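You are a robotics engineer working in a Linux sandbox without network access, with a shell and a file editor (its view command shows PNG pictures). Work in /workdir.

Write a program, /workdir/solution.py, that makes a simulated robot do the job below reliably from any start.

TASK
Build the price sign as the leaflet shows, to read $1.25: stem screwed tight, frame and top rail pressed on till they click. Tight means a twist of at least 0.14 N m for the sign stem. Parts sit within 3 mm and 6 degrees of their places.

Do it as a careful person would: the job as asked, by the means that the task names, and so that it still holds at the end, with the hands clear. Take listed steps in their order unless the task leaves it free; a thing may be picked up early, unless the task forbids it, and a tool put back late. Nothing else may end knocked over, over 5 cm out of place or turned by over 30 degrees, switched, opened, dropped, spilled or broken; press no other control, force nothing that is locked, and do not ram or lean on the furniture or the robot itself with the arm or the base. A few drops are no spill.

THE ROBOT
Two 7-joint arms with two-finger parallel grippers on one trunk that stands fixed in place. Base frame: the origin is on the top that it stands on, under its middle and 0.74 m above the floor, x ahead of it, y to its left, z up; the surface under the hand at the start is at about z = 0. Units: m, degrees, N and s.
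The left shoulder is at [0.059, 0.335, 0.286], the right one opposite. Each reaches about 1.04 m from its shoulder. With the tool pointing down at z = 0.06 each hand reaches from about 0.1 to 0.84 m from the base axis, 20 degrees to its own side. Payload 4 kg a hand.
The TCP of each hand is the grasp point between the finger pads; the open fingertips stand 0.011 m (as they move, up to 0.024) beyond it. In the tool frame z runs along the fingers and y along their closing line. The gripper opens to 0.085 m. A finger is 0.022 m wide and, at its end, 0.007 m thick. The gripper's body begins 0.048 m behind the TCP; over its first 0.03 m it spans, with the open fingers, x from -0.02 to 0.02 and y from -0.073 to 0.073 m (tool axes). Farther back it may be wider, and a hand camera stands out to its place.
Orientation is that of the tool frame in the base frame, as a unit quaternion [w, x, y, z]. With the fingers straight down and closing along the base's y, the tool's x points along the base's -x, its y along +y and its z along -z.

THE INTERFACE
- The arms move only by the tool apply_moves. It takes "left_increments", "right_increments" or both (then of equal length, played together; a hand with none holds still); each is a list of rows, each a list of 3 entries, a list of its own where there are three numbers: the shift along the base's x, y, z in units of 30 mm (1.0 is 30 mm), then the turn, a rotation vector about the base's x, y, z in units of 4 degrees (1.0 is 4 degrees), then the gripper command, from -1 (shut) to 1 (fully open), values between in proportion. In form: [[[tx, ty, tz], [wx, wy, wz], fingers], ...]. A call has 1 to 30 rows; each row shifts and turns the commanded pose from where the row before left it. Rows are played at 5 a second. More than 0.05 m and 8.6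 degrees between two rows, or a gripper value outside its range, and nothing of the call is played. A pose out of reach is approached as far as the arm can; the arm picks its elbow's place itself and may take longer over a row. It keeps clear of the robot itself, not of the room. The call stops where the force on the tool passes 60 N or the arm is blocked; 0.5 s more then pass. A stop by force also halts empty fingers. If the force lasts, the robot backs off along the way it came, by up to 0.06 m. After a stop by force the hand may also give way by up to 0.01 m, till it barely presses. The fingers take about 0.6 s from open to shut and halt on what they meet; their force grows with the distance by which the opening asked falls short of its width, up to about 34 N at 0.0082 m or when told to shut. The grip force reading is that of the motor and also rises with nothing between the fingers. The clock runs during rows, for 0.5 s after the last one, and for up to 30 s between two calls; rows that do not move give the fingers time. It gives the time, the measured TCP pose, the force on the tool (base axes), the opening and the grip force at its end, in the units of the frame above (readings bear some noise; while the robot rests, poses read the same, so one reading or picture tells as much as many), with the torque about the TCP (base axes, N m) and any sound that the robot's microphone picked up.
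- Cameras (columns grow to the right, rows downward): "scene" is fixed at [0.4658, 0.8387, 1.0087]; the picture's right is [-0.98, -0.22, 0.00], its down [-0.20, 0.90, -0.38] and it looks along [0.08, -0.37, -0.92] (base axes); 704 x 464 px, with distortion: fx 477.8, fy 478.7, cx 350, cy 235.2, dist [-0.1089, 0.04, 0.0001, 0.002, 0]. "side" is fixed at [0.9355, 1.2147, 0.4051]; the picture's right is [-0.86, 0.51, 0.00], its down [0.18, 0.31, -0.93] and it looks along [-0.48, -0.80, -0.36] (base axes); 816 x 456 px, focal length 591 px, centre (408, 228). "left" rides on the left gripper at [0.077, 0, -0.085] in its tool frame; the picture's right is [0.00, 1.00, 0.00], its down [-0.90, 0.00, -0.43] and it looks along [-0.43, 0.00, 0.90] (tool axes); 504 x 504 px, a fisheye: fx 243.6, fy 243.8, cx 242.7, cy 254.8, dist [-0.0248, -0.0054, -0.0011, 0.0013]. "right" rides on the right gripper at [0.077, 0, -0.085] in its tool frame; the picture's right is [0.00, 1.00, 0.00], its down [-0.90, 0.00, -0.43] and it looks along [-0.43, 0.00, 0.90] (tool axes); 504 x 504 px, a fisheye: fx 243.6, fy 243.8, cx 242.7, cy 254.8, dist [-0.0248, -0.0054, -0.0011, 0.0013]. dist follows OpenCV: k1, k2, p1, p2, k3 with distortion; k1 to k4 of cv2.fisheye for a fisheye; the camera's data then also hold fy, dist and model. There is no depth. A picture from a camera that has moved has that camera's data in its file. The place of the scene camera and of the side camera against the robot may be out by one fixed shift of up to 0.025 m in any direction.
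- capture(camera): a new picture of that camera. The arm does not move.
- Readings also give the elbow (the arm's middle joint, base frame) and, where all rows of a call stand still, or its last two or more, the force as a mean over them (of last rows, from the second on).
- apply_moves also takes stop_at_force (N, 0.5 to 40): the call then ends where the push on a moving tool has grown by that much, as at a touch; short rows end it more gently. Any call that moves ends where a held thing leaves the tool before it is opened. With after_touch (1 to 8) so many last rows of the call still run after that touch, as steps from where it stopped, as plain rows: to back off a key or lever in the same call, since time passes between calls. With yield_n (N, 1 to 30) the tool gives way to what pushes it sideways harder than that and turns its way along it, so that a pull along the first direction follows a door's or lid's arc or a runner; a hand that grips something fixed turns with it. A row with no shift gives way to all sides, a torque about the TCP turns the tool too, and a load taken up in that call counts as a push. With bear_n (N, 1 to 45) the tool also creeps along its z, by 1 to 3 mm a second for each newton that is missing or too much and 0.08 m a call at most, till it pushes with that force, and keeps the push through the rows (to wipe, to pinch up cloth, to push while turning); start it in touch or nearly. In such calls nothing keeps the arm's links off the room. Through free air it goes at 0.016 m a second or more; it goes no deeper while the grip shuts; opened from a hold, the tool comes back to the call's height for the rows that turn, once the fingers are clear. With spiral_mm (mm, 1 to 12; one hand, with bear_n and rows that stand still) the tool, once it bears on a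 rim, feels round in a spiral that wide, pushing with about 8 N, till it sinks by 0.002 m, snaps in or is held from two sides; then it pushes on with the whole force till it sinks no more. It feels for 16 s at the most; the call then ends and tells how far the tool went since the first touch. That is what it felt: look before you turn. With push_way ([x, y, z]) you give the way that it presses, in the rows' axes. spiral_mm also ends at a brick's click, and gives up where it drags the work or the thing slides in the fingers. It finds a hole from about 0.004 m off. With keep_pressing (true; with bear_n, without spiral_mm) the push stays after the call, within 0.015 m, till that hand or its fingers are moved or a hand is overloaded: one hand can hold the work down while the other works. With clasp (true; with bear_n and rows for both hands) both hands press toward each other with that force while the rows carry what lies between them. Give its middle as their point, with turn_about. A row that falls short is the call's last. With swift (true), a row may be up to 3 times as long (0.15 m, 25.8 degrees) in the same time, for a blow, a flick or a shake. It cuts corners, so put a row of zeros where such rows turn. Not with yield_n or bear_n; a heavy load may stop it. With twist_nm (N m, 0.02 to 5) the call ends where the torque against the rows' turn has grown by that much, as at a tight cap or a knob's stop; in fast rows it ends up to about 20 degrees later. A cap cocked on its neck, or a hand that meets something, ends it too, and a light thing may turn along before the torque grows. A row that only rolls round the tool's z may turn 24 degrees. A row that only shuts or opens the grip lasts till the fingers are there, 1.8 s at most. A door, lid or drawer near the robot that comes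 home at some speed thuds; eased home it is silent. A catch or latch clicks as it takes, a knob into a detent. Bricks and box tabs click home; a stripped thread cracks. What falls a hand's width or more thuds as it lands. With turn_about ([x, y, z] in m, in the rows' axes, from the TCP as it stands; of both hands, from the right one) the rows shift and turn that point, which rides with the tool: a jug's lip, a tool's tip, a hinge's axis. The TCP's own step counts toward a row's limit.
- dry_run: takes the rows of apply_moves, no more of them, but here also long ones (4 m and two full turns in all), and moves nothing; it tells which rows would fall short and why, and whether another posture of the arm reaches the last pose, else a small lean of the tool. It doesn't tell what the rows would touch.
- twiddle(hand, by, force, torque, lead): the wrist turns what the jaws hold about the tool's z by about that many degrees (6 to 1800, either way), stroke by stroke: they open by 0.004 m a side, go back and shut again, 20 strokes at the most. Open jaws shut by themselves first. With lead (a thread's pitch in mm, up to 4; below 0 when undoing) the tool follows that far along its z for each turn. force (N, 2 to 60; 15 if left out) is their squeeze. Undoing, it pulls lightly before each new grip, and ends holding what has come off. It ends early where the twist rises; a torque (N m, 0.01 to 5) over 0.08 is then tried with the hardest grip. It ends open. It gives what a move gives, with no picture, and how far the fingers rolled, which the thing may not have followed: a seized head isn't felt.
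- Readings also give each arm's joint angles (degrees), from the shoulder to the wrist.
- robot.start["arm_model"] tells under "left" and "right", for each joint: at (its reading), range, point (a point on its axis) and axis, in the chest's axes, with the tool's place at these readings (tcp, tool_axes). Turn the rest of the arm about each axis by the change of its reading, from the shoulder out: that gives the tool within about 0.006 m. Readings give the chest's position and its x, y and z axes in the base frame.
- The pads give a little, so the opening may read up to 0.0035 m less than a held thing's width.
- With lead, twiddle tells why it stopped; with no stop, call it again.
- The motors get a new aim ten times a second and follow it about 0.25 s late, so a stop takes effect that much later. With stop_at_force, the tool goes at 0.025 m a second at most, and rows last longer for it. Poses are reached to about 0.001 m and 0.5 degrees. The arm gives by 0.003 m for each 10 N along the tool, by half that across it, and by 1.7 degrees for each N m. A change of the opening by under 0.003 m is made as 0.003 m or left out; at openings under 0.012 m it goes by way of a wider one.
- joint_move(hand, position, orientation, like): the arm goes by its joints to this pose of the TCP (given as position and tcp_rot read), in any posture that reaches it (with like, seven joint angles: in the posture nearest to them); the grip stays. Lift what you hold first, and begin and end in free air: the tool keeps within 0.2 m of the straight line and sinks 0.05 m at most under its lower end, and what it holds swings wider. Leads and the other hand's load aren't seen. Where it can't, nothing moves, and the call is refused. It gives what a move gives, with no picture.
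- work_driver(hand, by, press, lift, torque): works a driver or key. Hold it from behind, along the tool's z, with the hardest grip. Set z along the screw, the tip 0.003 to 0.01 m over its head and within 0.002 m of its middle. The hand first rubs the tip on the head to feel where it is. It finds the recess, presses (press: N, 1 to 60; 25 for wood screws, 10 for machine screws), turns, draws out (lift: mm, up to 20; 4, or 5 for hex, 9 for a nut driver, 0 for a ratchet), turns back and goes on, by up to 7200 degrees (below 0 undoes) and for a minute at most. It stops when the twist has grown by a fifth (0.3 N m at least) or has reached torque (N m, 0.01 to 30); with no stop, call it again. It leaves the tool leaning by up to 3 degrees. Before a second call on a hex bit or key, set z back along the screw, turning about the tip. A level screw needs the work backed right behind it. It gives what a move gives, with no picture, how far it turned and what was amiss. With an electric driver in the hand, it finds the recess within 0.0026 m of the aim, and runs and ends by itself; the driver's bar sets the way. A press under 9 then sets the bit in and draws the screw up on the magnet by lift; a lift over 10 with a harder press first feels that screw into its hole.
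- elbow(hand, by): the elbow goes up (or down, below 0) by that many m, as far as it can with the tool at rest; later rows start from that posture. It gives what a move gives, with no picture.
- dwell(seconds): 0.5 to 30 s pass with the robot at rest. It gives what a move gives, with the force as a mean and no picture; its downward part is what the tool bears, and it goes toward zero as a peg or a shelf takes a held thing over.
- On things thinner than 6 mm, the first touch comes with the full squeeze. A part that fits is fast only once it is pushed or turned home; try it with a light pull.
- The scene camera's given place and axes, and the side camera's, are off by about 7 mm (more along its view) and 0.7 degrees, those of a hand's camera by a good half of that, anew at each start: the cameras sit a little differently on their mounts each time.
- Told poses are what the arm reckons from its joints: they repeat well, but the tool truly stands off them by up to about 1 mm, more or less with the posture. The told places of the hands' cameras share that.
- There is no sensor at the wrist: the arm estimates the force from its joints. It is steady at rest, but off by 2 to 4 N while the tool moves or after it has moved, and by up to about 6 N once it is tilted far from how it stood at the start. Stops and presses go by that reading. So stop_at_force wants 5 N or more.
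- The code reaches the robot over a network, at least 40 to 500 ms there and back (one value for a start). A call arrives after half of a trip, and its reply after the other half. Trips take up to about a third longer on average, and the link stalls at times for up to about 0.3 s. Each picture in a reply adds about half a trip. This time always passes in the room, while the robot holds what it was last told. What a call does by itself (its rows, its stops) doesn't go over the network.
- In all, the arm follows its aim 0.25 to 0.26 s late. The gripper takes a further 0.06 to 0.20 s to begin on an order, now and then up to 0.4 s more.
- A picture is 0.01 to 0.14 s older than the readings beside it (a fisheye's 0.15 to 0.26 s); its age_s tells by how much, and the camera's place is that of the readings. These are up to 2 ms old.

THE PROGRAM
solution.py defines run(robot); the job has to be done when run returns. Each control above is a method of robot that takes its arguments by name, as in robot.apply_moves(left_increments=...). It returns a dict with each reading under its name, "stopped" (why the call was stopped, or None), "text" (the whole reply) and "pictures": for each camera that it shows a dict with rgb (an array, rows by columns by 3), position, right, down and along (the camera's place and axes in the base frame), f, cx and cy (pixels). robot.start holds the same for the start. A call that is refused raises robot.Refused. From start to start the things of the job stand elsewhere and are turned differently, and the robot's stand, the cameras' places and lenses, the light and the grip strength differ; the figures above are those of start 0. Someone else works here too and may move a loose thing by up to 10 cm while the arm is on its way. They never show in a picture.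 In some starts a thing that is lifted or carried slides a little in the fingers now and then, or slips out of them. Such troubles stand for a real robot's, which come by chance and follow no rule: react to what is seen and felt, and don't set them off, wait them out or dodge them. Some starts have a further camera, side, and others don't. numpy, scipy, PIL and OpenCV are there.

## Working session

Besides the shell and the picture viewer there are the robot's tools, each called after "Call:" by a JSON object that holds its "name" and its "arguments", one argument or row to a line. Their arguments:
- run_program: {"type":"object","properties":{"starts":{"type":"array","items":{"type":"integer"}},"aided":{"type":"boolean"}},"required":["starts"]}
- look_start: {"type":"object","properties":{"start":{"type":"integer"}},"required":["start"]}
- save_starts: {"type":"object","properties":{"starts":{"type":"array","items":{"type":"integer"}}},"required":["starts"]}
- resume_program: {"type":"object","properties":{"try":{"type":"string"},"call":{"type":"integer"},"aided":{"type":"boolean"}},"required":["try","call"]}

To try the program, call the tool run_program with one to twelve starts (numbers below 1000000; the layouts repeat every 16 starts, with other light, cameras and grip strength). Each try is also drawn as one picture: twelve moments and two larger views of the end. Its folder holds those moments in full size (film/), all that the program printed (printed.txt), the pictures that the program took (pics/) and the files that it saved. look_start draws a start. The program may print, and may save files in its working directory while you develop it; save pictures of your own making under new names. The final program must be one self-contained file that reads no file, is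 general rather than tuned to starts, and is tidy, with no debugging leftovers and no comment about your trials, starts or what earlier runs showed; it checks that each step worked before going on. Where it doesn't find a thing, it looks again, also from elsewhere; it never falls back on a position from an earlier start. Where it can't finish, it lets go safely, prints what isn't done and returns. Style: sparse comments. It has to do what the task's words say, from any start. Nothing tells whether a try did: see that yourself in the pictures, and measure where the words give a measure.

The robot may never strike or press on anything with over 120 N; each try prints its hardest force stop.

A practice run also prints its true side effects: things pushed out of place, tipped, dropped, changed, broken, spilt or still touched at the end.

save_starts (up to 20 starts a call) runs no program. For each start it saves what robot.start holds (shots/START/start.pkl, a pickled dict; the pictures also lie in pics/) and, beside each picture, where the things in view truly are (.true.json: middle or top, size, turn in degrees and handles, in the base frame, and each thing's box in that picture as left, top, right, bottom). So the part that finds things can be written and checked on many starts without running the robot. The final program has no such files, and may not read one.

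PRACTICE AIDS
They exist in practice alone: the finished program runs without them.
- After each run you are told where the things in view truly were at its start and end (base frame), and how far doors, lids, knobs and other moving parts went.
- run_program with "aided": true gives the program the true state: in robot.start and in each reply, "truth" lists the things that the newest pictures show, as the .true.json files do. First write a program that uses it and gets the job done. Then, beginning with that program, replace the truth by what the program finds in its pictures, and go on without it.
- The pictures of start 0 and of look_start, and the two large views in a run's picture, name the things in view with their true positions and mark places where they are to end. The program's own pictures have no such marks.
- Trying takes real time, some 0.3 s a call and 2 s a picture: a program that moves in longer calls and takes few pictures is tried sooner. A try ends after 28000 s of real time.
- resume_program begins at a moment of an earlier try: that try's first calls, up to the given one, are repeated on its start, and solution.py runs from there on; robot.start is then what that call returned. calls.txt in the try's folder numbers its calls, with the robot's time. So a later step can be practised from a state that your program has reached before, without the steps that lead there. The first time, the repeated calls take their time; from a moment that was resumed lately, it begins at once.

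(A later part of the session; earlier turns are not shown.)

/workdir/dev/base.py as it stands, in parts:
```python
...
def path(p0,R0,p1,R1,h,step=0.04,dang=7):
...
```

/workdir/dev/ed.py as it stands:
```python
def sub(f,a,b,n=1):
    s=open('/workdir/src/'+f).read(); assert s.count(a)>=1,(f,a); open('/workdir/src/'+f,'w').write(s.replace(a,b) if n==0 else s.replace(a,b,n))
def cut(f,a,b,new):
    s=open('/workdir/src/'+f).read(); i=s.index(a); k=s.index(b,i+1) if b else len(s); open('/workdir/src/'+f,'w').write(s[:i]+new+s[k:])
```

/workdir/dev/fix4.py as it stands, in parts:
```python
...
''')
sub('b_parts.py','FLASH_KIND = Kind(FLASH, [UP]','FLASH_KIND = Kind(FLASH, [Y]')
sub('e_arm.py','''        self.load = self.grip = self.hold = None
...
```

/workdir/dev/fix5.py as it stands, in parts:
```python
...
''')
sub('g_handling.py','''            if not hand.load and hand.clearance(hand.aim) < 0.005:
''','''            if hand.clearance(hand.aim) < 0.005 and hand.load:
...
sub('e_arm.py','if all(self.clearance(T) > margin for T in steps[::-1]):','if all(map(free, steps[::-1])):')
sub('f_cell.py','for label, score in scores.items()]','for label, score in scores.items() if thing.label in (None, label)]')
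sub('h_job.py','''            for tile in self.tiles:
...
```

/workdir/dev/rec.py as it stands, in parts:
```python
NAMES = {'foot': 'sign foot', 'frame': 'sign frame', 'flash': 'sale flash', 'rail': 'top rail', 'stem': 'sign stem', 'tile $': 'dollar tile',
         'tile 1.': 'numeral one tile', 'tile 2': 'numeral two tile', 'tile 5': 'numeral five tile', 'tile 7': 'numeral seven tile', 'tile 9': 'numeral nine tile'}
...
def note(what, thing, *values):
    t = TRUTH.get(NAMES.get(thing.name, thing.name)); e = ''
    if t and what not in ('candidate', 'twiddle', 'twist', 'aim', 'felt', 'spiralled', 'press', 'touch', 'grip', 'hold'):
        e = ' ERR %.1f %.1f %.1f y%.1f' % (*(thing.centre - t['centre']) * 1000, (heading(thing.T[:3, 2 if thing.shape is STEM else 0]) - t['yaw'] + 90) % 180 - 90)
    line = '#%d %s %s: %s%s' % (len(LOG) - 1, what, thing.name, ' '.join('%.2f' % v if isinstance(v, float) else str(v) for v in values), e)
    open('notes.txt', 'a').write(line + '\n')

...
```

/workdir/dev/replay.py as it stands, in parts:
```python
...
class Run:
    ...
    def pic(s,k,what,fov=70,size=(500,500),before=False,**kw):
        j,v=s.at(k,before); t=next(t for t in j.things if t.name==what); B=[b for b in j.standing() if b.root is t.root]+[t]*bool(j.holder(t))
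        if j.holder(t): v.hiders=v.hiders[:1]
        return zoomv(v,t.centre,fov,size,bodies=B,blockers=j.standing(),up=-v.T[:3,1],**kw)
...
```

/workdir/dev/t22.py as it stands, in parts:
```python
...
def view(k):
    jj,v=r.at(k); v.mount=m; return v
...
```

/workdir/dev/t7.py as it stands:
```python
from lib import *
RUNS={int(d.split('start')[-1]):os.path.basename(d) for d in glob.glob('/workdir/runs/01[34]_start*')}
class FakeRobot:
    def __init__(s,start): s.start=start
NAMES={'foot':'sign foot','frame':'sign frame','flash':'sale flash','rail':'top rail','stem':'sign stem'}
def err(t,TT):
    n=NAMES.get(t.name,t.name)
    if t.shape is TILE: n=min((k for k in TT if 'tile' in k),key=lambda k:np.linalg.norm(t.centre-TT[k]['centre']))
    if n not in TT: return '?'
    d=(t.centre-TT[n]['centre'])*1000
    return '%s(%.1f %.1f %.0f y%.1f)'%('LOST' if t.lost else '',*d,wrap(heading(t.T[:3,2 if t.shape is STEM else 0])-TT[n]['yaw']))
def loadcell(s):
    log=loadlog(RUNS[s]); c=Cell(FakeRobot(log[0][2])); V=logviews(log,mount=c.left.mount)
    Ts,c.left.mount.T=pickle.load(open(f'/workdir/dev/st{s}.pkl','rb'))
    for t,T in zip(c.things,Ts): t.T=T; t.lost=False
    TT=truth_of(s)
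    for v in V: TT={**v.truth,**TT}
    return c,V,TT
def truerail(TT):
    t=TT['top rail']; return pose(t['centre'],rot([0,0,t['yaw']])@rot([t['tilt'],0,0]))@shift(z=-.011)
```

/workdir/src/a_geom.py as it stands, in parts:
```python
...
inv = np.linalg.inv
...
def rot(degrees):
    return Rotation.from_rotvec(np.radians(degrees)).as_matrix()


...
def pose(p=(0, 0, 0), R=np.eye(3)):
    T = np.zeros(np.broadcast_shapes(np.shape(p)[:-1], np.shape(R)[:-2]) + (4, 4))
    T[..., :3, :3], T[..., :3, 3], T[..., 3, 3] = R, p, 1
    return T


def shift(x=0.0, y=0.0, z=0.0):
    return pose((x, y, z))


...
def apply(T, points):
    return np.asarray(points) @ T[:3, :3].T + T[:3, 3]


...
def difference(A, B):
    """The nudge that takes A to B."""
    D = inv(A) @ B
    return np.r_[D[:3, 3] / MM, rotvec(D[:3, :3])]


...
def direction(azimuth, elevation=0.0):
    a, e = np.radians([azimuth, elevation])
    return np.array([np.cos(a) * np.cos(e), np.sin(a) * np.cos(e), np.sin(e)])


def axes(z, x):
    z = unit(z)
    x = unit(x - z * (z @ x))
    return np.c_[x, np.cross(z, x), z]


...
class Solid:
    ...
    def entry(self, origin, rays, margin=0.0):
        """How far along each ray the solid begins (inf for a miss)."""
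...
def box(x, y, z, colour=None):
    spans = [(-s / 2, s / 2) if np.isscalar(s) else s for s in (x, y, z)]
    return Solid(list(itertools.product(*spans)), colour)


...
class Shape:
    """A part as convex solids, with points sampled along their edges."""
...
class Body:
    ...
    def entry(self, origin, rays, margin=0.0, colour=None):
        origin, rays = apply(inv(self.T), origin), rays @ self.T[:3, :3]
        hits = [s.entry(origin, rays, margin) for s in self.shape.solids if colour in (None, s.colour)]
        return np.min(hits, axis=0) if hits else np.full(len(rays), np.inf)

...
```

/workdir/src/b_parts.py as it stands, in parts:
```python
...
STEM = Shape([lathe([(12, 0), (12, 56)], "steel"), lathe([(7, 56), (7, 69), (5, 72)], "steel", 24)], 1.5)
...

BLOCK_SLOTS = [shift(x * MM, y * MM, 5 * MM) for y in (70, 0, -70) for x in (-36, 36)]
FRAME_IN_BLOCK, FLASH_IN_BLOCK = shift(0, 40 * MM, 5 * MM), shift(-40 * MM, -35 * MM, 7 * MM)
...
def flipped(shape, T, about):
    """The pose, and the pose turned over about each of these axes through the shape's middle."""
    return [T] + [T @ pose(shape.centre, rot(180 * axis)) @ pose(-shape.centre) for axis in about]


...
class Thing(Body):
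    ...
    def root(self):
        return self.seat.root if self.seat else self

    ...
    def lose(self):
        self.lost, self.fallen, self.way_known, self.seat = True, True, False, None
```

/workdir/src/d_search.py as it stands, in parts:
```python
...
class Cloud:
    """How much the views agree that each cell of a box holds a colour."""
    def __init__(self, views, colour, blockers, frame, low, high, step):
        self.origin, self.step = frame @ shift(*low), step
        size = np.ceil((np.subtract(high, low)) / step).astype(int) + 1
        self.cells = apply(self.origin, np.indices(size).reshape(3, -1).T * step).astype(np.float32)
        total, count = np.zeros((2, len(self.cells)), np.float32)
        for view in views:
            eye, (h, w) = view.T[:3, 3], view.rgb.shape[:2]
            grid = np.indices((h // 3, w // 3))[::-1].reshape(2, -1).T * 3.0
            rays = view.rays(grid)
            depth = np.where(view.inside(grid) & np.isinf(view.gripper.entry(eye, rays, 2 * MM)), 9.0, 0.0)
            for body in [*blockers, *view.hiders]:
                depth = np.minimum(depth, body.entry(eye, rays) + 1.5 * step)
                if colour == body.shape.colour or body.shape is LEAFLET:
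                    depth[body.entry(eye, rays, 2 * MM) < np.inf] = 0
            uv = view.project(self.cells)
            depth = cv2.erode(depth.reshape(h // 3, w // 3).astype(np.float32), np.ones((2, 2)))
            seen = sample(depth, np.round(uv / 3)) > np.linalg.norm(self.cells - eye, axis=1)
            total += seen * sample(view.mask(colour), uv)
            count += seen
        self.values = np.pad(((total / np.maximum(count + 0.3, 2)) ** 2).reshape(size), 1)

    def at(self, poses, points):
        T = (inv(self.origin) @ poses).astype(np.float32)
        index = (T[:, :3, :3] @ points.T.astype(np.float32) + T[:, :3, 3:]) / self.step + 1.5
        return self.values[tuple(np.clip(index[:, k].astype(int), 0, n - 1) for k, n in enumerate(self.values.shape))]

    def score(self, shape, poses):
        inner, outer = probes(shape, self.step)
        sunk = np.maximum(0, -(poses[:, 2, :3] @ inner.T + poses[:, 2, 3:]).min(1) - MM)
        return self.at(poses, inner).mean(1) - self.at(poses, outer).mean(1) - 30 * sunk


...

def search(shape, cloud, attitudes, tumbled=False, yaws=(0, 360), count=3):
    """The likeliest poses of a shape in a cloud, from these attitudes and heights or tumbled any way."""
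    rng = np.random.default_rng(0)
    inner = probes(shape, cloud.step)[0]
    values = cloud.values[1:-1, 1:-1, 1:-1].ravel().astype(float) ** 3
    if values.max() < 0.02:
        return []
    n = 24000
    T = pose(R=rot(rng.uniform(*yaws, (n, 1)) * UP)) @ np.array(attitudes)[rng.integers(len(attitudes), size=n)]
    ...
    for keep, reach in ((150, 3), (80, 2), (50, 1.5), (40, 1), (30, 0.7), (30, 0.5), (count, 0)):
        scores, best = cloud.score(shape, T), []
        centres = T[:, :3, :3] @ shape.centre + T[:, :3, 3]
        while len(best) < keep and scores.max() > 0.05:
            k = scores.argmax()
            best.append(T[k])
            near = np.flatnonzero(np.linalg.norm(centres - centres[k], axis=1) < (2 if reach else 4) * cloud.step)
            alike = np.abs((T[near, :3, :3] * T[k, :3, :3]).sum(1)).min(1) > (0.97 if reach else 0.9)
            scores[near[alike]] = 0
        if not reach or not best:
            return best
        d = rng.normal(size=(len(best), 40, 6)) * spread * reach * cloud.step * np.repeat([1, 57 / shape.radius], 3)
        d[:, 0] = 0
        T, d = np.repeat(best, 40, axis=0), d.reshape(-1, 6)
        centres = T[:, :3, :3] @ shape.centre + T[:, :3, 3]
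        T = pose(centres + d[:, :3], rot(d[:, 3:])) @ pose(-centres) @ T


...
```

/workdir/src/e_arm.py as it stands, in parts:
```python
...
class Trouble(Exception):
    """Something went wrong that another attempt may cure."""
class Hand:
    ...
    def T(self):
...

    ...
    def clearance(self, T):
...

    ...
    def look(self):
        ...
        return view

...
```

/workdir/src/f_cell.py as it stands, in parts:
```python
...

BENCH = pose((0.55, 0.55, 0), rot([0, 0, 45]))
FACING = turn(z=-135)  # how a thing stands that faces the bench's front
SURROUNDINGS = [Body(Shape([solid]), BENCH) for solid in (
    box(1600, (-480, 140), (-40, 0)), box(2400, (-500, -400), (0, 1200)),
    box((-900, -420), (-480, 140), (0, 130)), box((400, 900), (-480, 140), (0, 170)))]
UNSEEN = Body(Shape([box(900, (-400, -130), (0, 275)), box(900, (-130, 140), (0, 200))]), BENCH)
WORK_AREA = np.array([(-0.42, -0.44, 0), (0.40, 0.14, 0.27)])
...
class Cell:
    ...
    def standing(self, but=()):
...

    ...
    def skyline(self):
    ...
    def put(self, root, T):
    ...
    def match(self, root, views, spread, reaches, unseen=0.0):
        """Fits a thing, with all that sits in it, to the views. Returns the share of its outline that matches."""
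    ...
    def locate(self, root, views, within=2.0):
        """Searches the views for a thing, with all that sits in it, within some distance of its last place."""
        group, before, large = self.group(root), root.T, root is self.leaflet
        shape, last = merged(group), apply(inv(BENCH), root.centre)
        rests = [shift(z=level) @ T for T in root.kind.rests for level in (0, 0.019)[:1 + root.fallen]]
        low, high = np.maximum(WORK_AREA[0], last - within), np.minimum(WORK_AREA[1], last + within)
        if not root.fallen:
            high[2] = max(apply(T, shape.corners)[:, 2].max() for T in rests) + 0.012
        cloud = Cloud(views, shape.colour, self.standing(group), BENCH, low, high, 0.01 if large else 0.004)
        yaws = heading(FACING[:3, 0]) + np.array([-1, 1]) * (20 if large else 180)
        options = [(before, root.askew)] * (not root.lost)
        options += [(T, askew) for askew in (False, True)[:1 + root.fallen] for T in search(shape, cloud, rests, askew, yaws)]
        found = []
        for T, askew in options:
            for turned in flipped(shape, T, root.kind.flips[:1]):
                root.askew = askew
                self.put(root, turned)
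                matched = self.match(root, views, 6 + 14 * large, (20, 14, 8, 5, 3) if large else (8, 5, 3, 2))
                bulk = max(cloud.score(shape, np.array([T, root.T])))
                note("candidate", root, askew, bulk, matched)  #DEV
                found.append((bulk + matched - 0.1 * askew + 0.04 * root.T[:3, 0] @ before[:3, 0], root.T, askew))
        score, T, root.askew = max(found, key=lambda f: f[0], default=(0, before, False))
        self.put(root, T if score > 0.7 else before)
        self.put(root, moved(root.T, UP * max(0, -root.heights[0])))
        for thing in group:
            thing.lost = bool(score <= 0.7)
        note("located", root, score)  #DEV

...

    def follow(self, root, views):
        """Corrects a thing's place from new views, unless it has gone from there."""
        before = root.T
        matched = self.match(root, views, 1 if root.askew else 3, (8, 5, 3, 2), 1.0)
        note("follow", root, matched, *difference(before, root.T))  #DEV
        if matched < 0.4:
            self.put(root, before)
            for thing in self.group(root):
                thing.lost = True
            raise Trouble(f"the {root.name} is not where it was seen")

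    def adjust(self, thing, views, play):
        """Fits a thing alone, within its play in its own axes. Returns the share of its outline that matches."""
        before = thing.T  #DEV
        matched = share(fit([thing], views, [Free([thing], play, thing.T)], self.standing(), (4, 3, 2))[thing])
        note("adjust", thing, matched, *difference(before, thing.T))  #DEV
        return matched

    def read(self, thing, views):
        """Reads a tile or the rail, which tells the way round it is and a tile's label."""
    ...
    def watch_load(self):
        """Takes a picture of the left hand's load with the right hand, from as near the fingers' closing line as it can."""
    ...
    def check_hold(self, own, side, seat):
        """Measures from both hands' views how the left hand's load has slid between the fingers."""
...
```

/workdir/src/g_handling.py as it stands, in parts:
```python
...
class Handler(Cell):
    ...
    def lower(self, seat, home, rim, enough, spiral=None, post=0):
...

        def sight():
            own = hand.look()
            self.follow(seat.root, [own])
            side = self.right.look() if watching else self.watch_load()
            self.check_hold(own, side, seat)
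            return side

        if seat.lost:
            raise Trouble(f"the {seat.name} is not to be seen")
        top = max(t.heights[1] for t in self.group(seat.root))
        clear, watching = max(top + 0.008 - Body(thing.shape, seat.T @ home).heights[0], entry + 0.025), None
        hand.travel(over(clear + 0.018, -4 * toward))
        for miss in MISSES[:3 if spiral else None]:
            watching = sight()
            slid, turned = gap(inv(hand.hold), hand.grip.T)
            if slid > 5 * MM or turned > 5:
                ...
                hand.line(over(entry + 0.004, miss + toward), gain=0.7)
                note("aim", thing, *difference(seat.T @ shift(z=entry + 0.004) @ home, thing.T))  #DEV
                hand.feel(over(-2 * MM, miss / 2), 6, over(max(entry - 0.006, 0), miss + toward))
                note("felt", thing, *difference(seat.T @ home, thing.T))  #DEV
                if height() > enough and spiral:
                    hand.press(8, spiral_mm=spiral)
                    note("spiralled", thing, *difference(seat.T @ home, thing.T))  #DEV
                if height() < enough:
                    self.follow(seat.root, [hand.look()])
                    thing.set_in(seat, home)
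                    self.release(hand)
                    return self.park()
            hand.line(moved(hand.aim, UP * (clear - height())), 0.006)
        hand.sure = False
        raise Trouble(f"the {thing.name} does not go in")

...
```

```bash
cd /workdir/runs; grep -v "located [lnftr]\|candidate [lnftr]" 020_start2/notes.txt | sed -n '8,200p' | cut -c1-140; grep "located foot\|candidate foot" 020_start2/notes.txt | cut -c1-100
```

```text
#15 follow numeral block: 0.91 0.47 0.68 0.00 0.00 0.00 -0.11 ERR -0.7 0.3 -0.5 y0.2
#15 read tile: 1. 0.95 0.36 0.34
#15 read tile: 2 0.94 0.59 0.51
#15 read tile: 7 0.89 0.61 0.59
#15 read tile: $ 0.95 0.08 0.00
#15 read tile: 5 0.95 0.70 0.41
#15 read tile: 9 0.95 0.69 0.58
#19 attitude stem: 0.52 0.75 0.21 0.18 ERR 1.9 -0.2 24.0 y-89.4
#19 follow stem: 0.79 0.39 0.00 -0.22 0.00 -0.42 -0.00 ERR 0.8 0.9 0.0 y0.2
#22 follow stem: 0.92 0.71 0.00 0.90 -0.00 -0.17 -0.00 ERR -0.1 0.4 0.0 y0.4
#25 grip stem: 23.60 -0.63 0.20 0.49 -0.03 0.09 0.04
#25 lift stem: 0.00 0.00 65.00 ERR -0.1 0.4 0.0 y0.4
#29 follow foot: 0.78 -0.14 -0.18 0.00 0.00 0.00 -0.49 ERR -0.0 0.5 0.0 y33.3
#32 hold stem: 0.67 -0.94 0.20 -1.30 -0.05 0.04 0.17 | 0.31 0.39 0.48 | -0.61 0.27 -0.34 -0.22 0.05 -0.19
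#32 hold stem: 0.62 -0.92 0.20 -1.34 -0.05 0.05 0.17 | 0.31 0.39 0.48 | -0.59 0.24 -0.33 -0.22 0.05 -0.20
#32 held stem:  ERR 0.3 -0.8 0.4 y67.0
#35 follow foot: 0.34 -0.56 -0.71 0.00 0.00 0.00 -0.27 ERR 0.6 -0.2 0.0 y33.0
#35 TROUBLE foot: the foot is not where it was seen ERR -0.0 0.5 0.0 y33.3
#46 UNWIND foot: -123.70 56.40 -94.60 106.90 21.90 55.20 -28.70 ERR -0.0 0.5 0.0 y33.3
#52 follow foot: 0.65 -0.15 -0.22 0.00 0.00 0.00 0.07 ERR 0.2 -0.2 0.0 y-9.9
#55 hold stem: 0.73 -0.39 -0.03 -1.18 -0.03 0.38 0.12 | 0.32 0.40 0.48 | -0.73 0.72 -0.31 -0.25 -0.00 -0.21
#55 hold stem: 0.68 -0.39 -0.03 -1.18 -0.03 0.39 0.12 | 0.32 0.40 0.48 | -0.73 0.72 -0.31 -0.25 -0.00 -0.21
#55 held stem:  ERR 0.9 -0.4 0.9 y13.6
#58 follow foot: 0.27 0.52 -0.29 0.00 0.00 0.00 -0.38 ERR 0.8 -0.2 0.0 y-10.3
#58 TROUBLE foot: the foot is not where it was seen ERR 0.2 -0.2 0.0 y-9.9
#69 UNWIND foot: -121.20 50.00 -89.70 104.30 15.20 55.50 -23.10 ERR 0.2 -0.2 0.0 y-9.9
#75 follow foot: 0.56 0.03 -0.85 0.00 0.00 0.00 -0.74 ERR 0.5 -0.4 0.0 y-20.2
#78 hold stem: 0.70 -1.34 0.19 1.10 -0.03 1.59 0.11 | 0.33 0.44 0.52 | -0.81 0.80 -0.40 -0.31 0.02 -0.25
#78 hold stem: 0.65 -1.39 0.18 1.17 -0.03 1.55 0.10 | 0.33 0.43 0.51 | -0.83 0.80 -0.34 -0.30 0.01 -0.24
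#78 held stem:  ERR 0.5 -0.9 1.0 y16.6
#81 follow foot: 0.36 0.52 -0.01 0.00 0.00 0.00 -0.06 ERR 1.0 -0.2 0.0 y-20.3
#81 TROUBLE foot: the foot is not where it was seen ERR 0.5 -0.4 0.0 y-20.2
#92 UNWIND foot: -120.80 47.20 -93.60 101.40 16.50 60.10 -26.30 ERR 0.5 -0.4 0.0 y-20.2
#95 TROUBLE foot: the stem slipped out of the fingers ERR 0.5 -0.4 0.0 y-20.2
#104 UNWIND foot: -119.80 32.30 -75.30 101.80 -6.60 58.40 -3.20 ERR 0.5 -0.4 0.0 y-20.2
#108 candidate stem: False 0.63 0.18
#108 candidate stem: False 0.63 0.17
#108 candidate stem: False 0.63 0.16
#108 candidate stem: False 0.63 0.18
#108 candidate stem: False 0.62 0.43
#108 candidate stem: False 0.62 0.49
#108 candidate stem: True 0.61 0.45
#108 candidate stem: True 0.61 0.40
#108 candidate stem: True 0.60 0.44
#108 candidate stem: True 0.60 0.43
#108 candidate stem: True 0.60 0.45
#108 candidate stem: True 0.60 0.40
#108 located stem: 1.08 ERR 792.3 -12.1 19.0 y18.5
#112 candidate stem: False 0.01 0.21
#112 candidate stem: False -0.01 0.19
#112 candidate stem: False 0.51 0.11
#112 candidate stem: False 0.51 0.19
#112 candidate stem: False 0.50 0.15
#112 candidate stem: False 0.50 0.17
#112 candidate stem: False 0.49 0.16
#112 candidate stem: False 0.49 0.15
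#112 candidate stem: True 0.62 0.19
#112 candidate stem: True 0.62 0.20
#112 candidate stem: True 0.61 0.21
#112 candidate stem: True 0.61 0.21
#112 candidate stem: True 0.61 0.32
#112 candidate stem: True 0.61 0.32
#112 located stem: 0.84 ERR 800.5 -11.3 48.1 y23.6
#112 TROUBLE foot: the stem can't be got at where it is ERR 0.1 0.7 0.0 y-25.6
#116 candidate stem: True 0.53 0.26
#116 candidate stem: True 0.53 0.17
#116 candidate stem: False 0.49 0.19
#116 candidate stem: False 0.49 0.19
#116 candidate stem: False 0.48 0.18
#116 candidate stem: False 0.48 0.20
#116 candidate stem: False 0.47 0.18
#116 candidate stem: False 0.47 0.21
#116 candidate stem: True 0.62 0.19
#116 candidate stem: True 0.62 0.13
#116 candidate stem: True 0.60 0.18
#116 candidate stem: True 0.60 0.19
#116 candidate stem: True 0.59 0.07
#116 candidate stem: True 0.59 0.19
#116 located stem: 0.74 ERR 805.4 -15.5 44.2 y22.5
#116 TROUBLE foot: the stem can't be got at where it is ERR 0.1 0.7 0.0 y-25.6
#126 candidate stem: False 0.64 0.14
#126 candidate stem: False 0.64 0.18
#126 candidate stem: False 0.62 0.16
#126 candidate stem: False 0.62 0.18
#126 candidate stem: False 0.61 0.16
#126 candidate stem: False 0.61 0.18
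#126 candidate stem: True 0.61 0.17
#126 candidate stem: True 0.61 0.19
#126 candidate stem: True 0.61 0.20
#126 candidate stem: True 0.61 0.18
#126 candidate stem: True 0.60 0.18
#126 candidate stem: True 0.60 0.20
#126 located stem: 0.82 ERR 820.9 4.0 43.0 y38.0
#128 candidate stem: False 0.13 0.29
#128 candidate stem: False 0.13 0.26
#128 located stem: 0.46 ERR 820.9 4.0 43.0 y38.0
#128 TROUBLE foot: the stem is not where it was seen ERR 0.0 0.3 0.0 y-25.7
#138 candidate stem: False 0.64 0.33
#138 candidate stem: False 0.64 0.35
#138 candidate stem: False 0.62 0.34
#138 candidate stem: False 0.62 0.37
#138 candidate stem: False 0.62 0.33
#138 candidate stem: False 0.62 0.35
#138 candidate stem: True 0.62 0.15
#138 candidate stem: True 0.62 0.20
#138 candidate stem: True 0.61 0.21
#138 candidate stem: True 0.61 0.19
#138 candidate stem: True 0.61 0.20
#138 candidate stem: True 0.61 0.18
#138 located stem: 1.03 ERR 6.5 -6.3 24.0 y-1.3
#149 candidate stem: False 0.35 0.31
#149 candidate stem: False 0.42 0.38
#149 candidate stem: False 0.47 0.37
#149 candidate stem: False 0.47 0.30
#149 candidate stem: False 0.46 0.38
#149 candidate stem: False 0.46 0.31
#149 candidate stem: False 0.45 0.38
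#149 candidate stem: False 0.45 0.30
#149 candidate stem: True 0.47 0.28
#149 candidate stem: True 0.47 0.30
#149 candidate stem: True 0.47 0.19
#149 candidate stem: True 0.47 0.16
#149 candidate stem: True 0.47 0.22
#149 candidate stem: True 0.47 0.20
#149 located stem: 0.83 ERR 3.9 -6.2 24.0 y34.0
#152 follow stem: 0.34 -1.10 -2.25 0.00 -0.00 0.00 -0.00 ERR 1.7 -7.5 24.0 y34.0
#152 TROUBLE foot: the stem is not where it was seen ERR 0.1 0.5 0.0 y-25.5
#13 candidate foot: False 0.71 0.86
#13 candidate foot: False 0.71 0.86
#13 candidate foot: False 0.71 0.86
#13 located foot: 1.58 ERR -0.5 -0.1 0.0 y33.5
#50 candidate foot: False 0.69 0.92
#50 candidate foot: False 0.69 0.92
#50 candidate foot: False 0.69 0.92
#50 located foot: 1.64 ERR 0.2 0.0 0.0 y-10.0
#73 candidate foot: False 0.69 0.95
#73 candidate foot: False 0.68 0.94
#73 candidate foot: False 0.68 0.94
#73 located foot: 1.66 ERR 0.1 0.4 0.0 y-19.5
#108 candidate foot: False 0.68 0.94
#108 candidate foot: False 0.68 0.95
#108 candidate foot: False 0.67 0.94
#108 located foot: 1.66 ERR 0.1 0.7 0.0 y-25.6
```

```bash
cd /workdir/dev; cat > /tmp/v.py <<'EOF'
import sys; sys.path.insert(0,'/workdir/dev')
from replay import *
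r=Run('020_start2')
caps=[k for k,(n,kw,x) in enumerate(r.log) if n=='capture']; print(caps)
ims=[r.pic(35,'foot',80,(480,480)),r.pic(32,'foot',70,(480,480)),r.pic(112,'stem',50,(480,480))]
for k in (145,149,152):
    ims.append(r.pic(k if k in caps else max(c for c in caps if c<k),'stem',45,(480,480)))
im=np.vstack([np.hstack(ims[:3]),np.hstack(ims[3:])])
cv2.imwrite('/tmp/a.png',im.astype(np.uint8))
for k in range(36,54):
    n,kw,x=r.log[k]
    if n!='capture': print(k,n,list(kw)[0][:5],np.round(x['left_position'],2),x['left_joint angles'])
print(apply(inv(BENCH),[[.315,.517,0],[1.11,.505,0]]))
EOF
OMP_NUM_THREADS=1 python /tmp/v.py
```

```text
[5, 7, 9, 11, 13, 15, 17, 19, 22, 29, 32, 35, 39, 41, 43, 45, 50, 52, 55, 58, 62, 64, 66, 68, 73, 75, 78, 81, 85, 87, 89, 91, 97, 99, 101, 103, 108, 110, 112, 114, 116, 118, 120, 122, 124, 126, 128, 130, 132, 134, 136, 138, 142, 145, 147, 149, 152]
36 apply_moves right [0.44 0.57 0.08] [-92.7, 77.0, -35.3, 95.0, -38.2, 62.4, -33.0]
37 apply_moves right [0.44 0.57 0.08] [-92.7, 77.0, -35.3, 95.0, -38.2, 62.4, -33.0]
38 apply_moves left_ [0.36 0.47 0.31] [-86.6, -2.7, -38.2, 112.2, -26.7, 66.8, -112.7]
40 apply_moves left_ [0.47 0.34 0.34] [-32.1, 28.6, -66.4, 81.0, 35.9, 95.8, -64.4]
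42 apply_moves left_ [0.67 0.59 0.34] [-42.3, 43.8, -59.7, 59.7, 57.0, 77.9, -38.4]
44 apply_moves left_ [0.53 0.71 0.3 ] [-80.7, 56.6, -80.0, 61.0, 33.5, 78.0, -15.8]
46 apply_moves left_ [0.35 0.61 0.27] [-123.7, 56.4, -94.6, 106.9, 21.9, 55.2, -28.7]
47 apply_moves left_ [0.38 0.33 0.38] [-73.7, 14.3, -89.5, 92.0, 14.5, 87.8, -16.1]
48 joint_move hand [0.38 0.33 0.38] [-22.5, 1.0, -21.9, 92.9, 0.4, 86.0, 0.7]
49 apply_moves left_ [0.35 0.61 0.27] [-61.3, 18.4, 18.5, 109.2, -49.4, 75.3, 43.9]
51 apply_moves left_ [0.44 0.56 0.11] [-64.7, 65.5, 9.4, 99.8, -69.9, 93.5, -11.1]
53 apply_moves right [0.44 0.57 0.11] [-64.7, 65.5, 9.4, 99.8, -69.9, 93.5, -11.1]
[[-0.19  0.14  0.  ]
 [ 0.36 -0.43  0.  ]]
```

View /tmp/a.png

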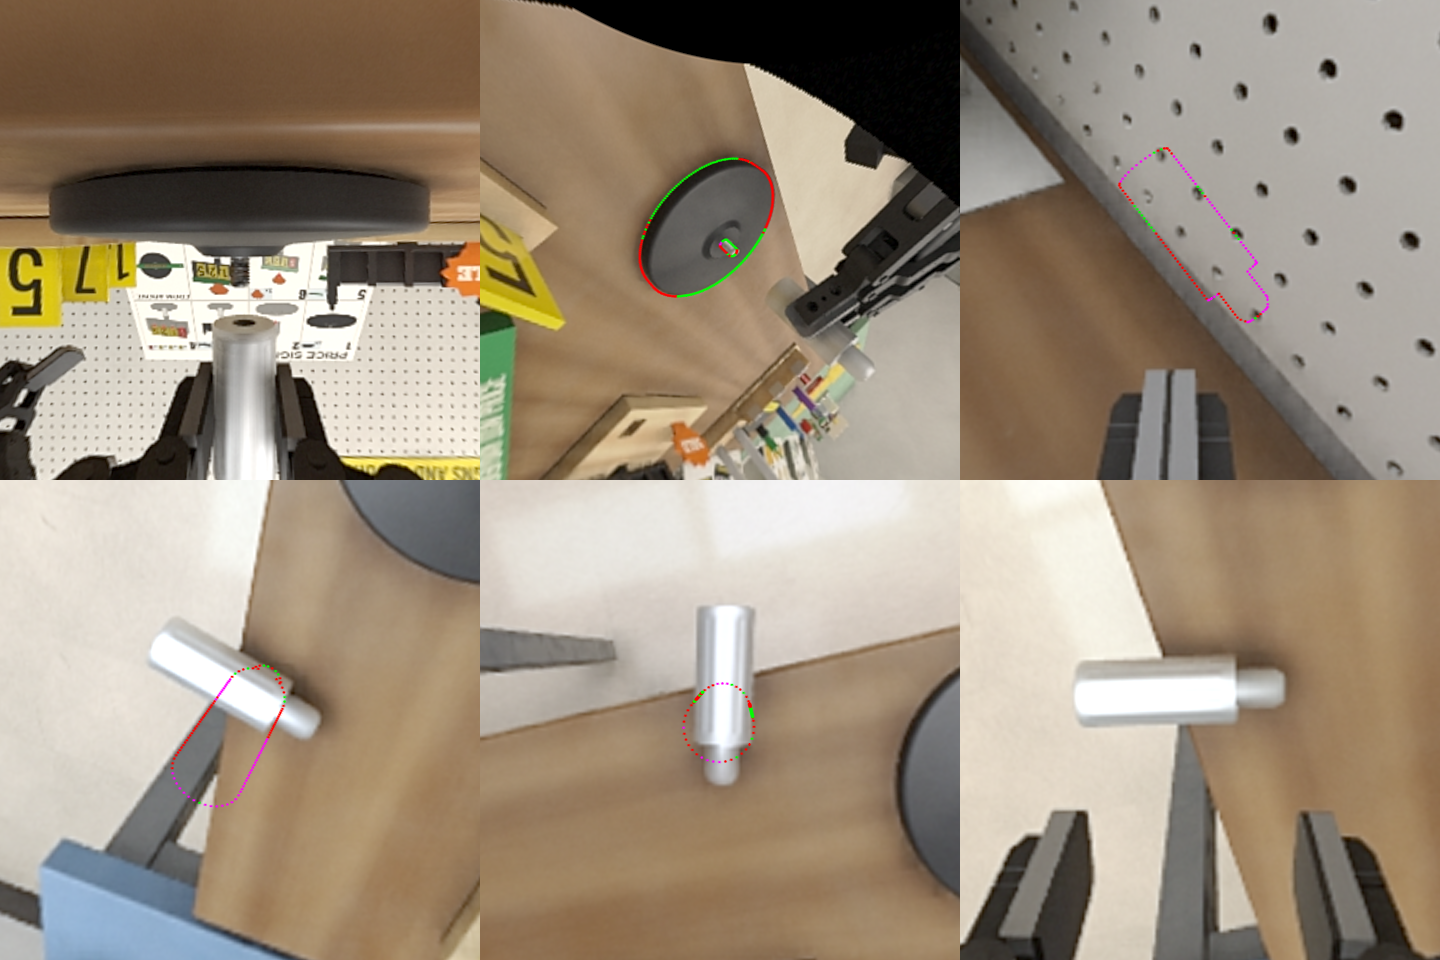

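```bash
cd /workdir/dev; cat > /tmp/e.py <<'EOF'
import sys; sys.path.insert(0,'/workdir/dev')
from ed import *
cut('f_cell.py','    def follow(','    def adjust(','''    def follow(self, root, views, witness=None):
        """Corrects a thing's place from new views. If they don't match, it is searched for nearby, also in the witness's view."""
        before, centre, askew = root.T, root.centre, root.askew
        matched = self.match(root, views, 1 if askew else 3, (8, 5, 3, 2), 1.0)
        note("follow", root, matched, *difference(before, root.T))  #DEV
        if matched < 0.4:
            self.put(root, before)
            self.locate(root, views + ([witness.look()] if witness else []), 0.22)
            if root.lost or np.linalg.norm(root.centre - centre) > 0.004:
                raise Trouble(f"the {root.name} is not where it was seen")
            self.put(root, before)
            root.askew = askew

''')
cut('g_handling.py','''            own = hand.look()
''','''        if seat.lost:''','''            side, own = self.right.look() if witness else self.watch_load(), hand.look()
            self.follow(seat.root, [own], side and self.right)
            self.check_hold(own, side, seat)
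            return side and self.right

''')
sub('g_handling.py','watching','witness',0)
sub('g_handling.py','''                    self.follow(seat.root, [hand.look()])
                    thing.set_in''','''                    self.follow(seat.root, [hand.look()], witness)
                    thing.set_in''')
sub('d_search.py','''            for body in [*blockers, *view.hiders]:
''','''            if colour == "steel":  # it can't be told from the floor or the wall
                depth[np.isinf(BENCH_TOP.entry(eye, rays))] = 0
            for body in [*blockers, *view.hiders]:
''')
sub('f_cell.py','''BENCH = pose((0.55, 0.55, 0), rot([0, 0, 45]))
FACING''','''FACING''')
sub('f_cell.py','''SURROUNDINGS = [Body(Shape([solid]), BENCH) for solid in (
    box(1600, (-480, 140), (-40, 0)), box(2400, (-500, -400), (0, 1200)),
    box((-900, -420), (-480, 140), (0, 130)), box((400, 900), (-480, 140), (0, 170)))]''','''SURROUNDINGS = [BENCH_TOP] + [Body(Shape([solid]), BENCH) for solid in (
    box(2400, (-500, -400), (0, 1200)), box((-900, -420), (-480, 140), (0, 130)), box((400, 900), (-480, 140), (0, 170)))]''')
sub('b_parts.py','''BLOCK_SLOTS =''','''BENCH = pose((0.55, 0.55, 0), rot([0, 0, 45]))
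BENCH_TOP = Body(Shape([box(1600, (-430, 140), (-40, 0))]), BENCH)

BLOCK_SLOTS =''')
EOF
python /tmp/e.py; python build.py; cat > t37.py <<'EOF'
"""relocate a thing from the last n captures up to call k of a run"""
from replay import *
exec(open('rec.py').read().split('LOG,')[0])
r=Run(sys.argv[1]); name=sys.argv[2]
for a in sys.argv[3:]:
    k,n=map(int,a.split(':')[:2]); caps=[c for c,(m,kw,x) in enumerate(r.log) if m=='capture' and c<=k][-n:]
    j,_=r.at(k,True); V=[r.at(c,True)[1] for c in caps]; TT={}
    for v in V: TT.update(v.truth)
    for t in j.things:
        if t.name!=name and t.lost: 
            t.lost=False; t.T=r.states[k]['things'][j.things.index(t)]['T']
    t=next(t for t in j.things if t.name==name); L=[]
    lib.note=lambda w,th,*v: L.append((*np.round(v,2),*((th.centre-TT[NAMES[name]]['centre'])*1000).round()))
    if a.count(':')==1: t.lost=True
    j.locate(t,V,*[float(x) for x in a.split(':')[2:]])
    print(a,'lost' if t.lost else '',[float(x) for x in L[-1]],'askew',t.askew,t.T[:3,2].round(2))
    for l in sorted(L[:-1],key=lambda l:-l[1]-l[2])[:3]: print('    ',[float(x) for x in l])
EOF
OMP_NUM_THREADS=1 python t37.py 020_start2 stem 108:5 126:5 138:5 149:4:0.12; grep -n "SURROUNDINGS\[0\]\|BENCH" drop.py | head
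```

```text
1972 lines
108:5  [0.91, 690.0, 136.0, 101.0] askew True [-0.75  0.66  0.07]
     [1.0, 0.52, 0.47, 690.0, 136.0, 101.0]
     [1.0, 0.52, 0.46, 693.0, 135.0, 98.0]
     [1.0, 0.52, 0.46, 690.0, 135.0, 101.0]
126:5  [0.92, 573.0, 219.0, 159.0] askew True [ 0.39  0.37 -0.85]
     [1.0, 0.54, 0.47, 571.0, 217.0, 165.0]
     [1.0, 0.54, 0.47, 573.0, 219.0, 159.0]
     [1.0, 0.53, 0.46, 571.0, 216.0, 165.0]
138:5  [0.94, 584.0, 225.0, 156.0] askew True [ 0.32  0.36 -0.87]
     [1.0, 0.56, 0.47, 584.0, 225.0, 156.0]
     [1.0, 0.56, 0.46, 582.0, 224.0, 160.0]
     [1.0, 0.54, 0.46, 585.0, 229.0, 151.0]
149:4:0.12  [0.84, 4.0, -6.0, 24.0] askew False [-0.  0. -1.]
     [0.0, 0.49, 0.38, 4.0, -6.0, 24.0]
     [0.0, 0.49, 0.38, 4.0, -6.0, 24.0]
     [1.0, 0.5, 0.35, 2.0, -2.0, 14.0]
```

```bash
cd /workdir/dev; cat t13.py; cat > /tmp/e.py <<'EOF'
import sys; sys.path.insert(0,'/workdir/dev')
from ed import *
sub('d_search.py','''            scores[near[alike]] = 0
''','''            scores[near[alike]] = 0
            scores[np.linalg.norm(centres - centres[k], axis=1) < shape.radius] *= 1 - 0.3 / keep  # leaves room for other places
''')
sub('f_cell.py','''for T in search(shape, cloud, rests, askew, yaws)]''','''
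                    for T in search(shape, cloud, rests, askew, yaws, 3 + 2 * root.fallen)]''')
sub('f_cell.py',"[:1 + root.fallen] \n","[:1 + root.fallen]\n")
sub('f_cell.py','''                note("candidate", root, askew, bulk, matched)  #DEV
                found.append((bulk + matched - 0.1 * askew + 0.04''','''                afloat = max(0, min(root.clearance(o) for o in [BENCH_TOP, *self.standing(group)]) - 0.004) * askew
                note("candidate", root, askew, bulk, matched - 25 * afloat)  #DEV
                found.append((bulk + matched - 25 * afloat - 0.1 * askew + 0.04''')
sub('d_search.py',"yaws=(0, 360), count=3)","yaws=(0, 360), count=3)")
sub('f_cell.py','''        if not root.fallen:
            high[2] = max(apply(T, shape.corners)[:, 2].max() for T in rests) + 0.012
''','''        high[2] = max(apply(T, shape.corners)[:, 2].max() for T in rests) + 0.012
        if root.fallen:
            high[2] = min(WORK_AREA[1, 2], self.skyline() + shape.radius)
''')
EOF
python /tmp/e.py; python build.py; export OMP_NUM_THREADS=1; python t37.py 020_start2 stem 108:5 126:5 138:5 149:4:0.12
cat > t38.py <<'EOF'
"""first surveys of real runs, searched as if the stem or rail had fallen"""
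from replay import *
exec(open('rec.py').read().split('LOG,')[0])
for run in sys.argv[1:]:
    r=Run(run); caps=[c for c,(m,kw,x) in enumerate(r.log) if m=='capture'][:5]; k=caps[-1]+1
    for name in('stem','rail'):
        j,_=r.at(k,True); V=[r.at(c,True)[1] for c in caps]; TT={}
        for v in V: TT.update(v.truth); v.mount=j.left.mount
        t=getattr(j,name); t.lose(); L=[]; t0=time.process_time()
        lib.note=lambda w,th,*v: L.append((*np.round(v,2),round(np.linalg.norm(th.centre-TT[NAMES[name]]['centre'])*1000)))
        j.locate(t,V); bad=max([l[1]+l[2] for l in L[:-1] if l[3]>30],default=0)
        print(run,name,'LOST' if t.lost else '',[float(x) for x in L[-1]],'askew',t.askew,'false %.2f cpu %.0f'%(bad,time.process_time()-t0),flush=True)
EOF
(python t38.py 019_start0 019_start5 020_start1 020_start2 > /tmp/m0.txt &); python t38.py 020_start4 020_start6 020_start7 020_start9; sleep 5; cat /tmp/m0.txt
```

```text
from t7 import *
import lib
for s,r in sorted(RUNS.items()):
    if len(sys.argv)>1 and str(s) not in sys.argv[1:]: continue
    log=loadlog(r); c=Cell(FakeRobot(log[0][2])); V=logviews(log,mount=c.left.mount); TT={k:t for v in V for k,t in v.truth.items()}; C={}
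    lib.note=lambda k,root,*a: C.setdefault(root.name,[]).append('%.2f'%a[-1])
    t0=time.process_time(); c.study(V[1:6]); print(s,'%.0fs'%(time.process_time()-t0),difference(np.eye(4),c.left.mount.T))
    for t in c.things:
        if t.root is t: print('   %-14s'%t.name,err(t,TT),' '.join(C.get(t.name,[])))
    print('   ',err(c.frame,TT),err(c.flash,TT),err(c.tiles[0],TT))
    pickle.dump(([t.T for t in c.things],c.left.mount.T),open(f'st{s}.pkl','wb'))
1976 lines
108:5  [0.78, 103.0, 71.0, 4.0] askew True [ 0.7   0.71 -0.07]
     [1.0, 0.48, 0.36, 103.0, 71.0, 4.0]
     [1.0, 0.48, 0.29, 103.0, 73.0, 7.0]
     [0.0, 0.41, 0.29, 11.0, -10.0, 24.0]
126:5  [0.86, 10.0, -19.0, 24.0] askew False [ 0.  0. -1.]
     [1.0, 0.53, 0.31, 106.0, 72.0, 4.0]
     [0.0, 0.42, 0.42, 10.0, -19.0, 24.0]
     [1.0, 0.49, 0.3, 97.0, 61.0, 6.0]
138:5  [0.99, 6.0, -3.0, 26.0] askew True [-0.    0.36  0.93]
     [1.0, 0.55, 0.54, 7.0, -4.0, 18.0]
     [1.0, 0.55, 0.51, 6.0, -3.0, 22.0]
     [1.0, 0.54, 0.45, 8.0, -3.0, 18.0]
149:4:0.12  [0.84, 4.0, -6.0, 24.0] askew False [-0. -0. -1.]
     [1.0, 0.53, 0.36, 3.0, -5.0, 19.0]
     [0.0, 0.49, 0.39, 4.0, -6.0, 24.0]
     [0.0, 0.49, 0.38, 4.0, -6.0, 24.0]
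020_start4 stem  [1.29, 3.0] askew False false 0.73 cpu 6
020_start4 rail  [1.4, 4.0] askew True false 0.00 cpu 8
020_start6 stem  [1.24, 1.0] askew False false 0.25 cpu 7
020_start6 rail  [1.28, 1.0] askew False false 0.00 cpu 8
020_start7 stem  [1.46, 0.0] askew False false 0.88 cpu 7
020_start7 rail  [1.39, 1.0] askew False false 0.00 cpu 8
020_start9 stem  [1.4, 1.0] askew False false 0.96 cpu 6
020_start9 rail  [1.41, 1.0] askew False false 0.00 cpu 8
019_start0 stem  [1.22, 2.0] askew False false 0.81 cpu 7
019_start0 rail  [1.36, 3.0] askew False false 1.17 cpu 8
019_start5 stem  [1.15, 3.0] askew False false 0.36 cpu 6
019_start5 rail  [1.36, 3.0] askew False false 0.00 cpu 8
020_start1 stem  [1.01, 1.0] askew False false 0.42 cpu 7
020_start1 rail  [1.36, 3.0] askew False false 1.06 cpu 8
020_start2 stem  [1.16, 3.0] askew False false 0.72 cpu 7
020_start2 rail  [1.56, 2.0] askew False false 0.00 cpu 8
```

```bash
cd /workdir/dev; cp ../src/d_search.py /tmp/d_search.bak; cat > /tmp/e.py <<'EOF'
import sys; sys.path.insert(0,'/workdir/dev')
from ed import *
sub('f_cell.py','''            for turned in flipped(shape, T, root.kind.flips[:1]):''','''            for turned in flipped(shape, T, root.kind.flips[:1]):''')
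EOF
python /tmp/e.py; cat > /tmp/v.py <<'EOF'
import sys; sys.path.insert(0,'/workdir/dev')
from replay import *
r=Run('020_start2'); caps=[142,145,147,149]; j,_=r.at(149,True); V=[r.at(c,True)[1] for c in caps]; t=j.stem
last=apply(inv(BENCH),t.centre)
c=Cloud(V,'steel',j.standing([t]),BENCH,last-(.12,.12,last[2]),np.r_[last[:2]+(.12,.05),.1],.004)
for yaw in(30,210):
    T=pose((.315,.517,.012),axes(direction(yaw),direction(yaw+90)))@shift(z=-.036); t.T=T; t.askew=False
    print(c.score(STEM,np.array([T])),j.match(t,V,6,(8,5,3,2)))
for T in search(STEM,c,t.kind.rests,False,(0,360),8): 
    t.T=T; print(c.score(STEM,np.array([T])).round(2),(t.centre-(.315,.517,.012)).round(3),T[:3,2].round(2),round(j.match(t,V,6,(8,5,3,2)),2))
im=np.hstack([c.values[:,:,k] for k in(2,4,6,9,12,16)]); cv2.imwrite('/tmp/a.png',cv2.resize(im*255,None,fx=4,fy=4,interpolation=0))
EOF
OMP_NUM_THREADS=1 python /tmp/v.py
```

```text
[0.06] 0.12126865671641791
[0.08] 0.1404494382022472
[0.47] [ 0.01 -0.01  0.02] [0. 0. 1.] 0.39
[0.46] [ 0.01 -0.01  0.02] [0. 0. 1.] 0.39
[0.43] [ 0.   -0.01  0.02] [0. 0. 1.] 0.38
[0.4] [0.09 0.06 0.02] [0. 0. 1.] 0.08
[0.43] [ 0. -0.  0.] [-0.56  0.83  0.  ] 0.54
[0.38] [0.09 0.04 0.  ] [0.07 1.   0.  ] 0.13
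[0.43] [ 0.01 -0.01  0.02] [0. 0. 1.] 0.37
[0.38] [0.1  0.06 0.02] [0. 0. 1.] 0.08[ WARN:0@5.083] global loadsave.cpp:1063 imwrite_ Unsupported depth image for selected encoder is fallbacked to CV_8U.
```

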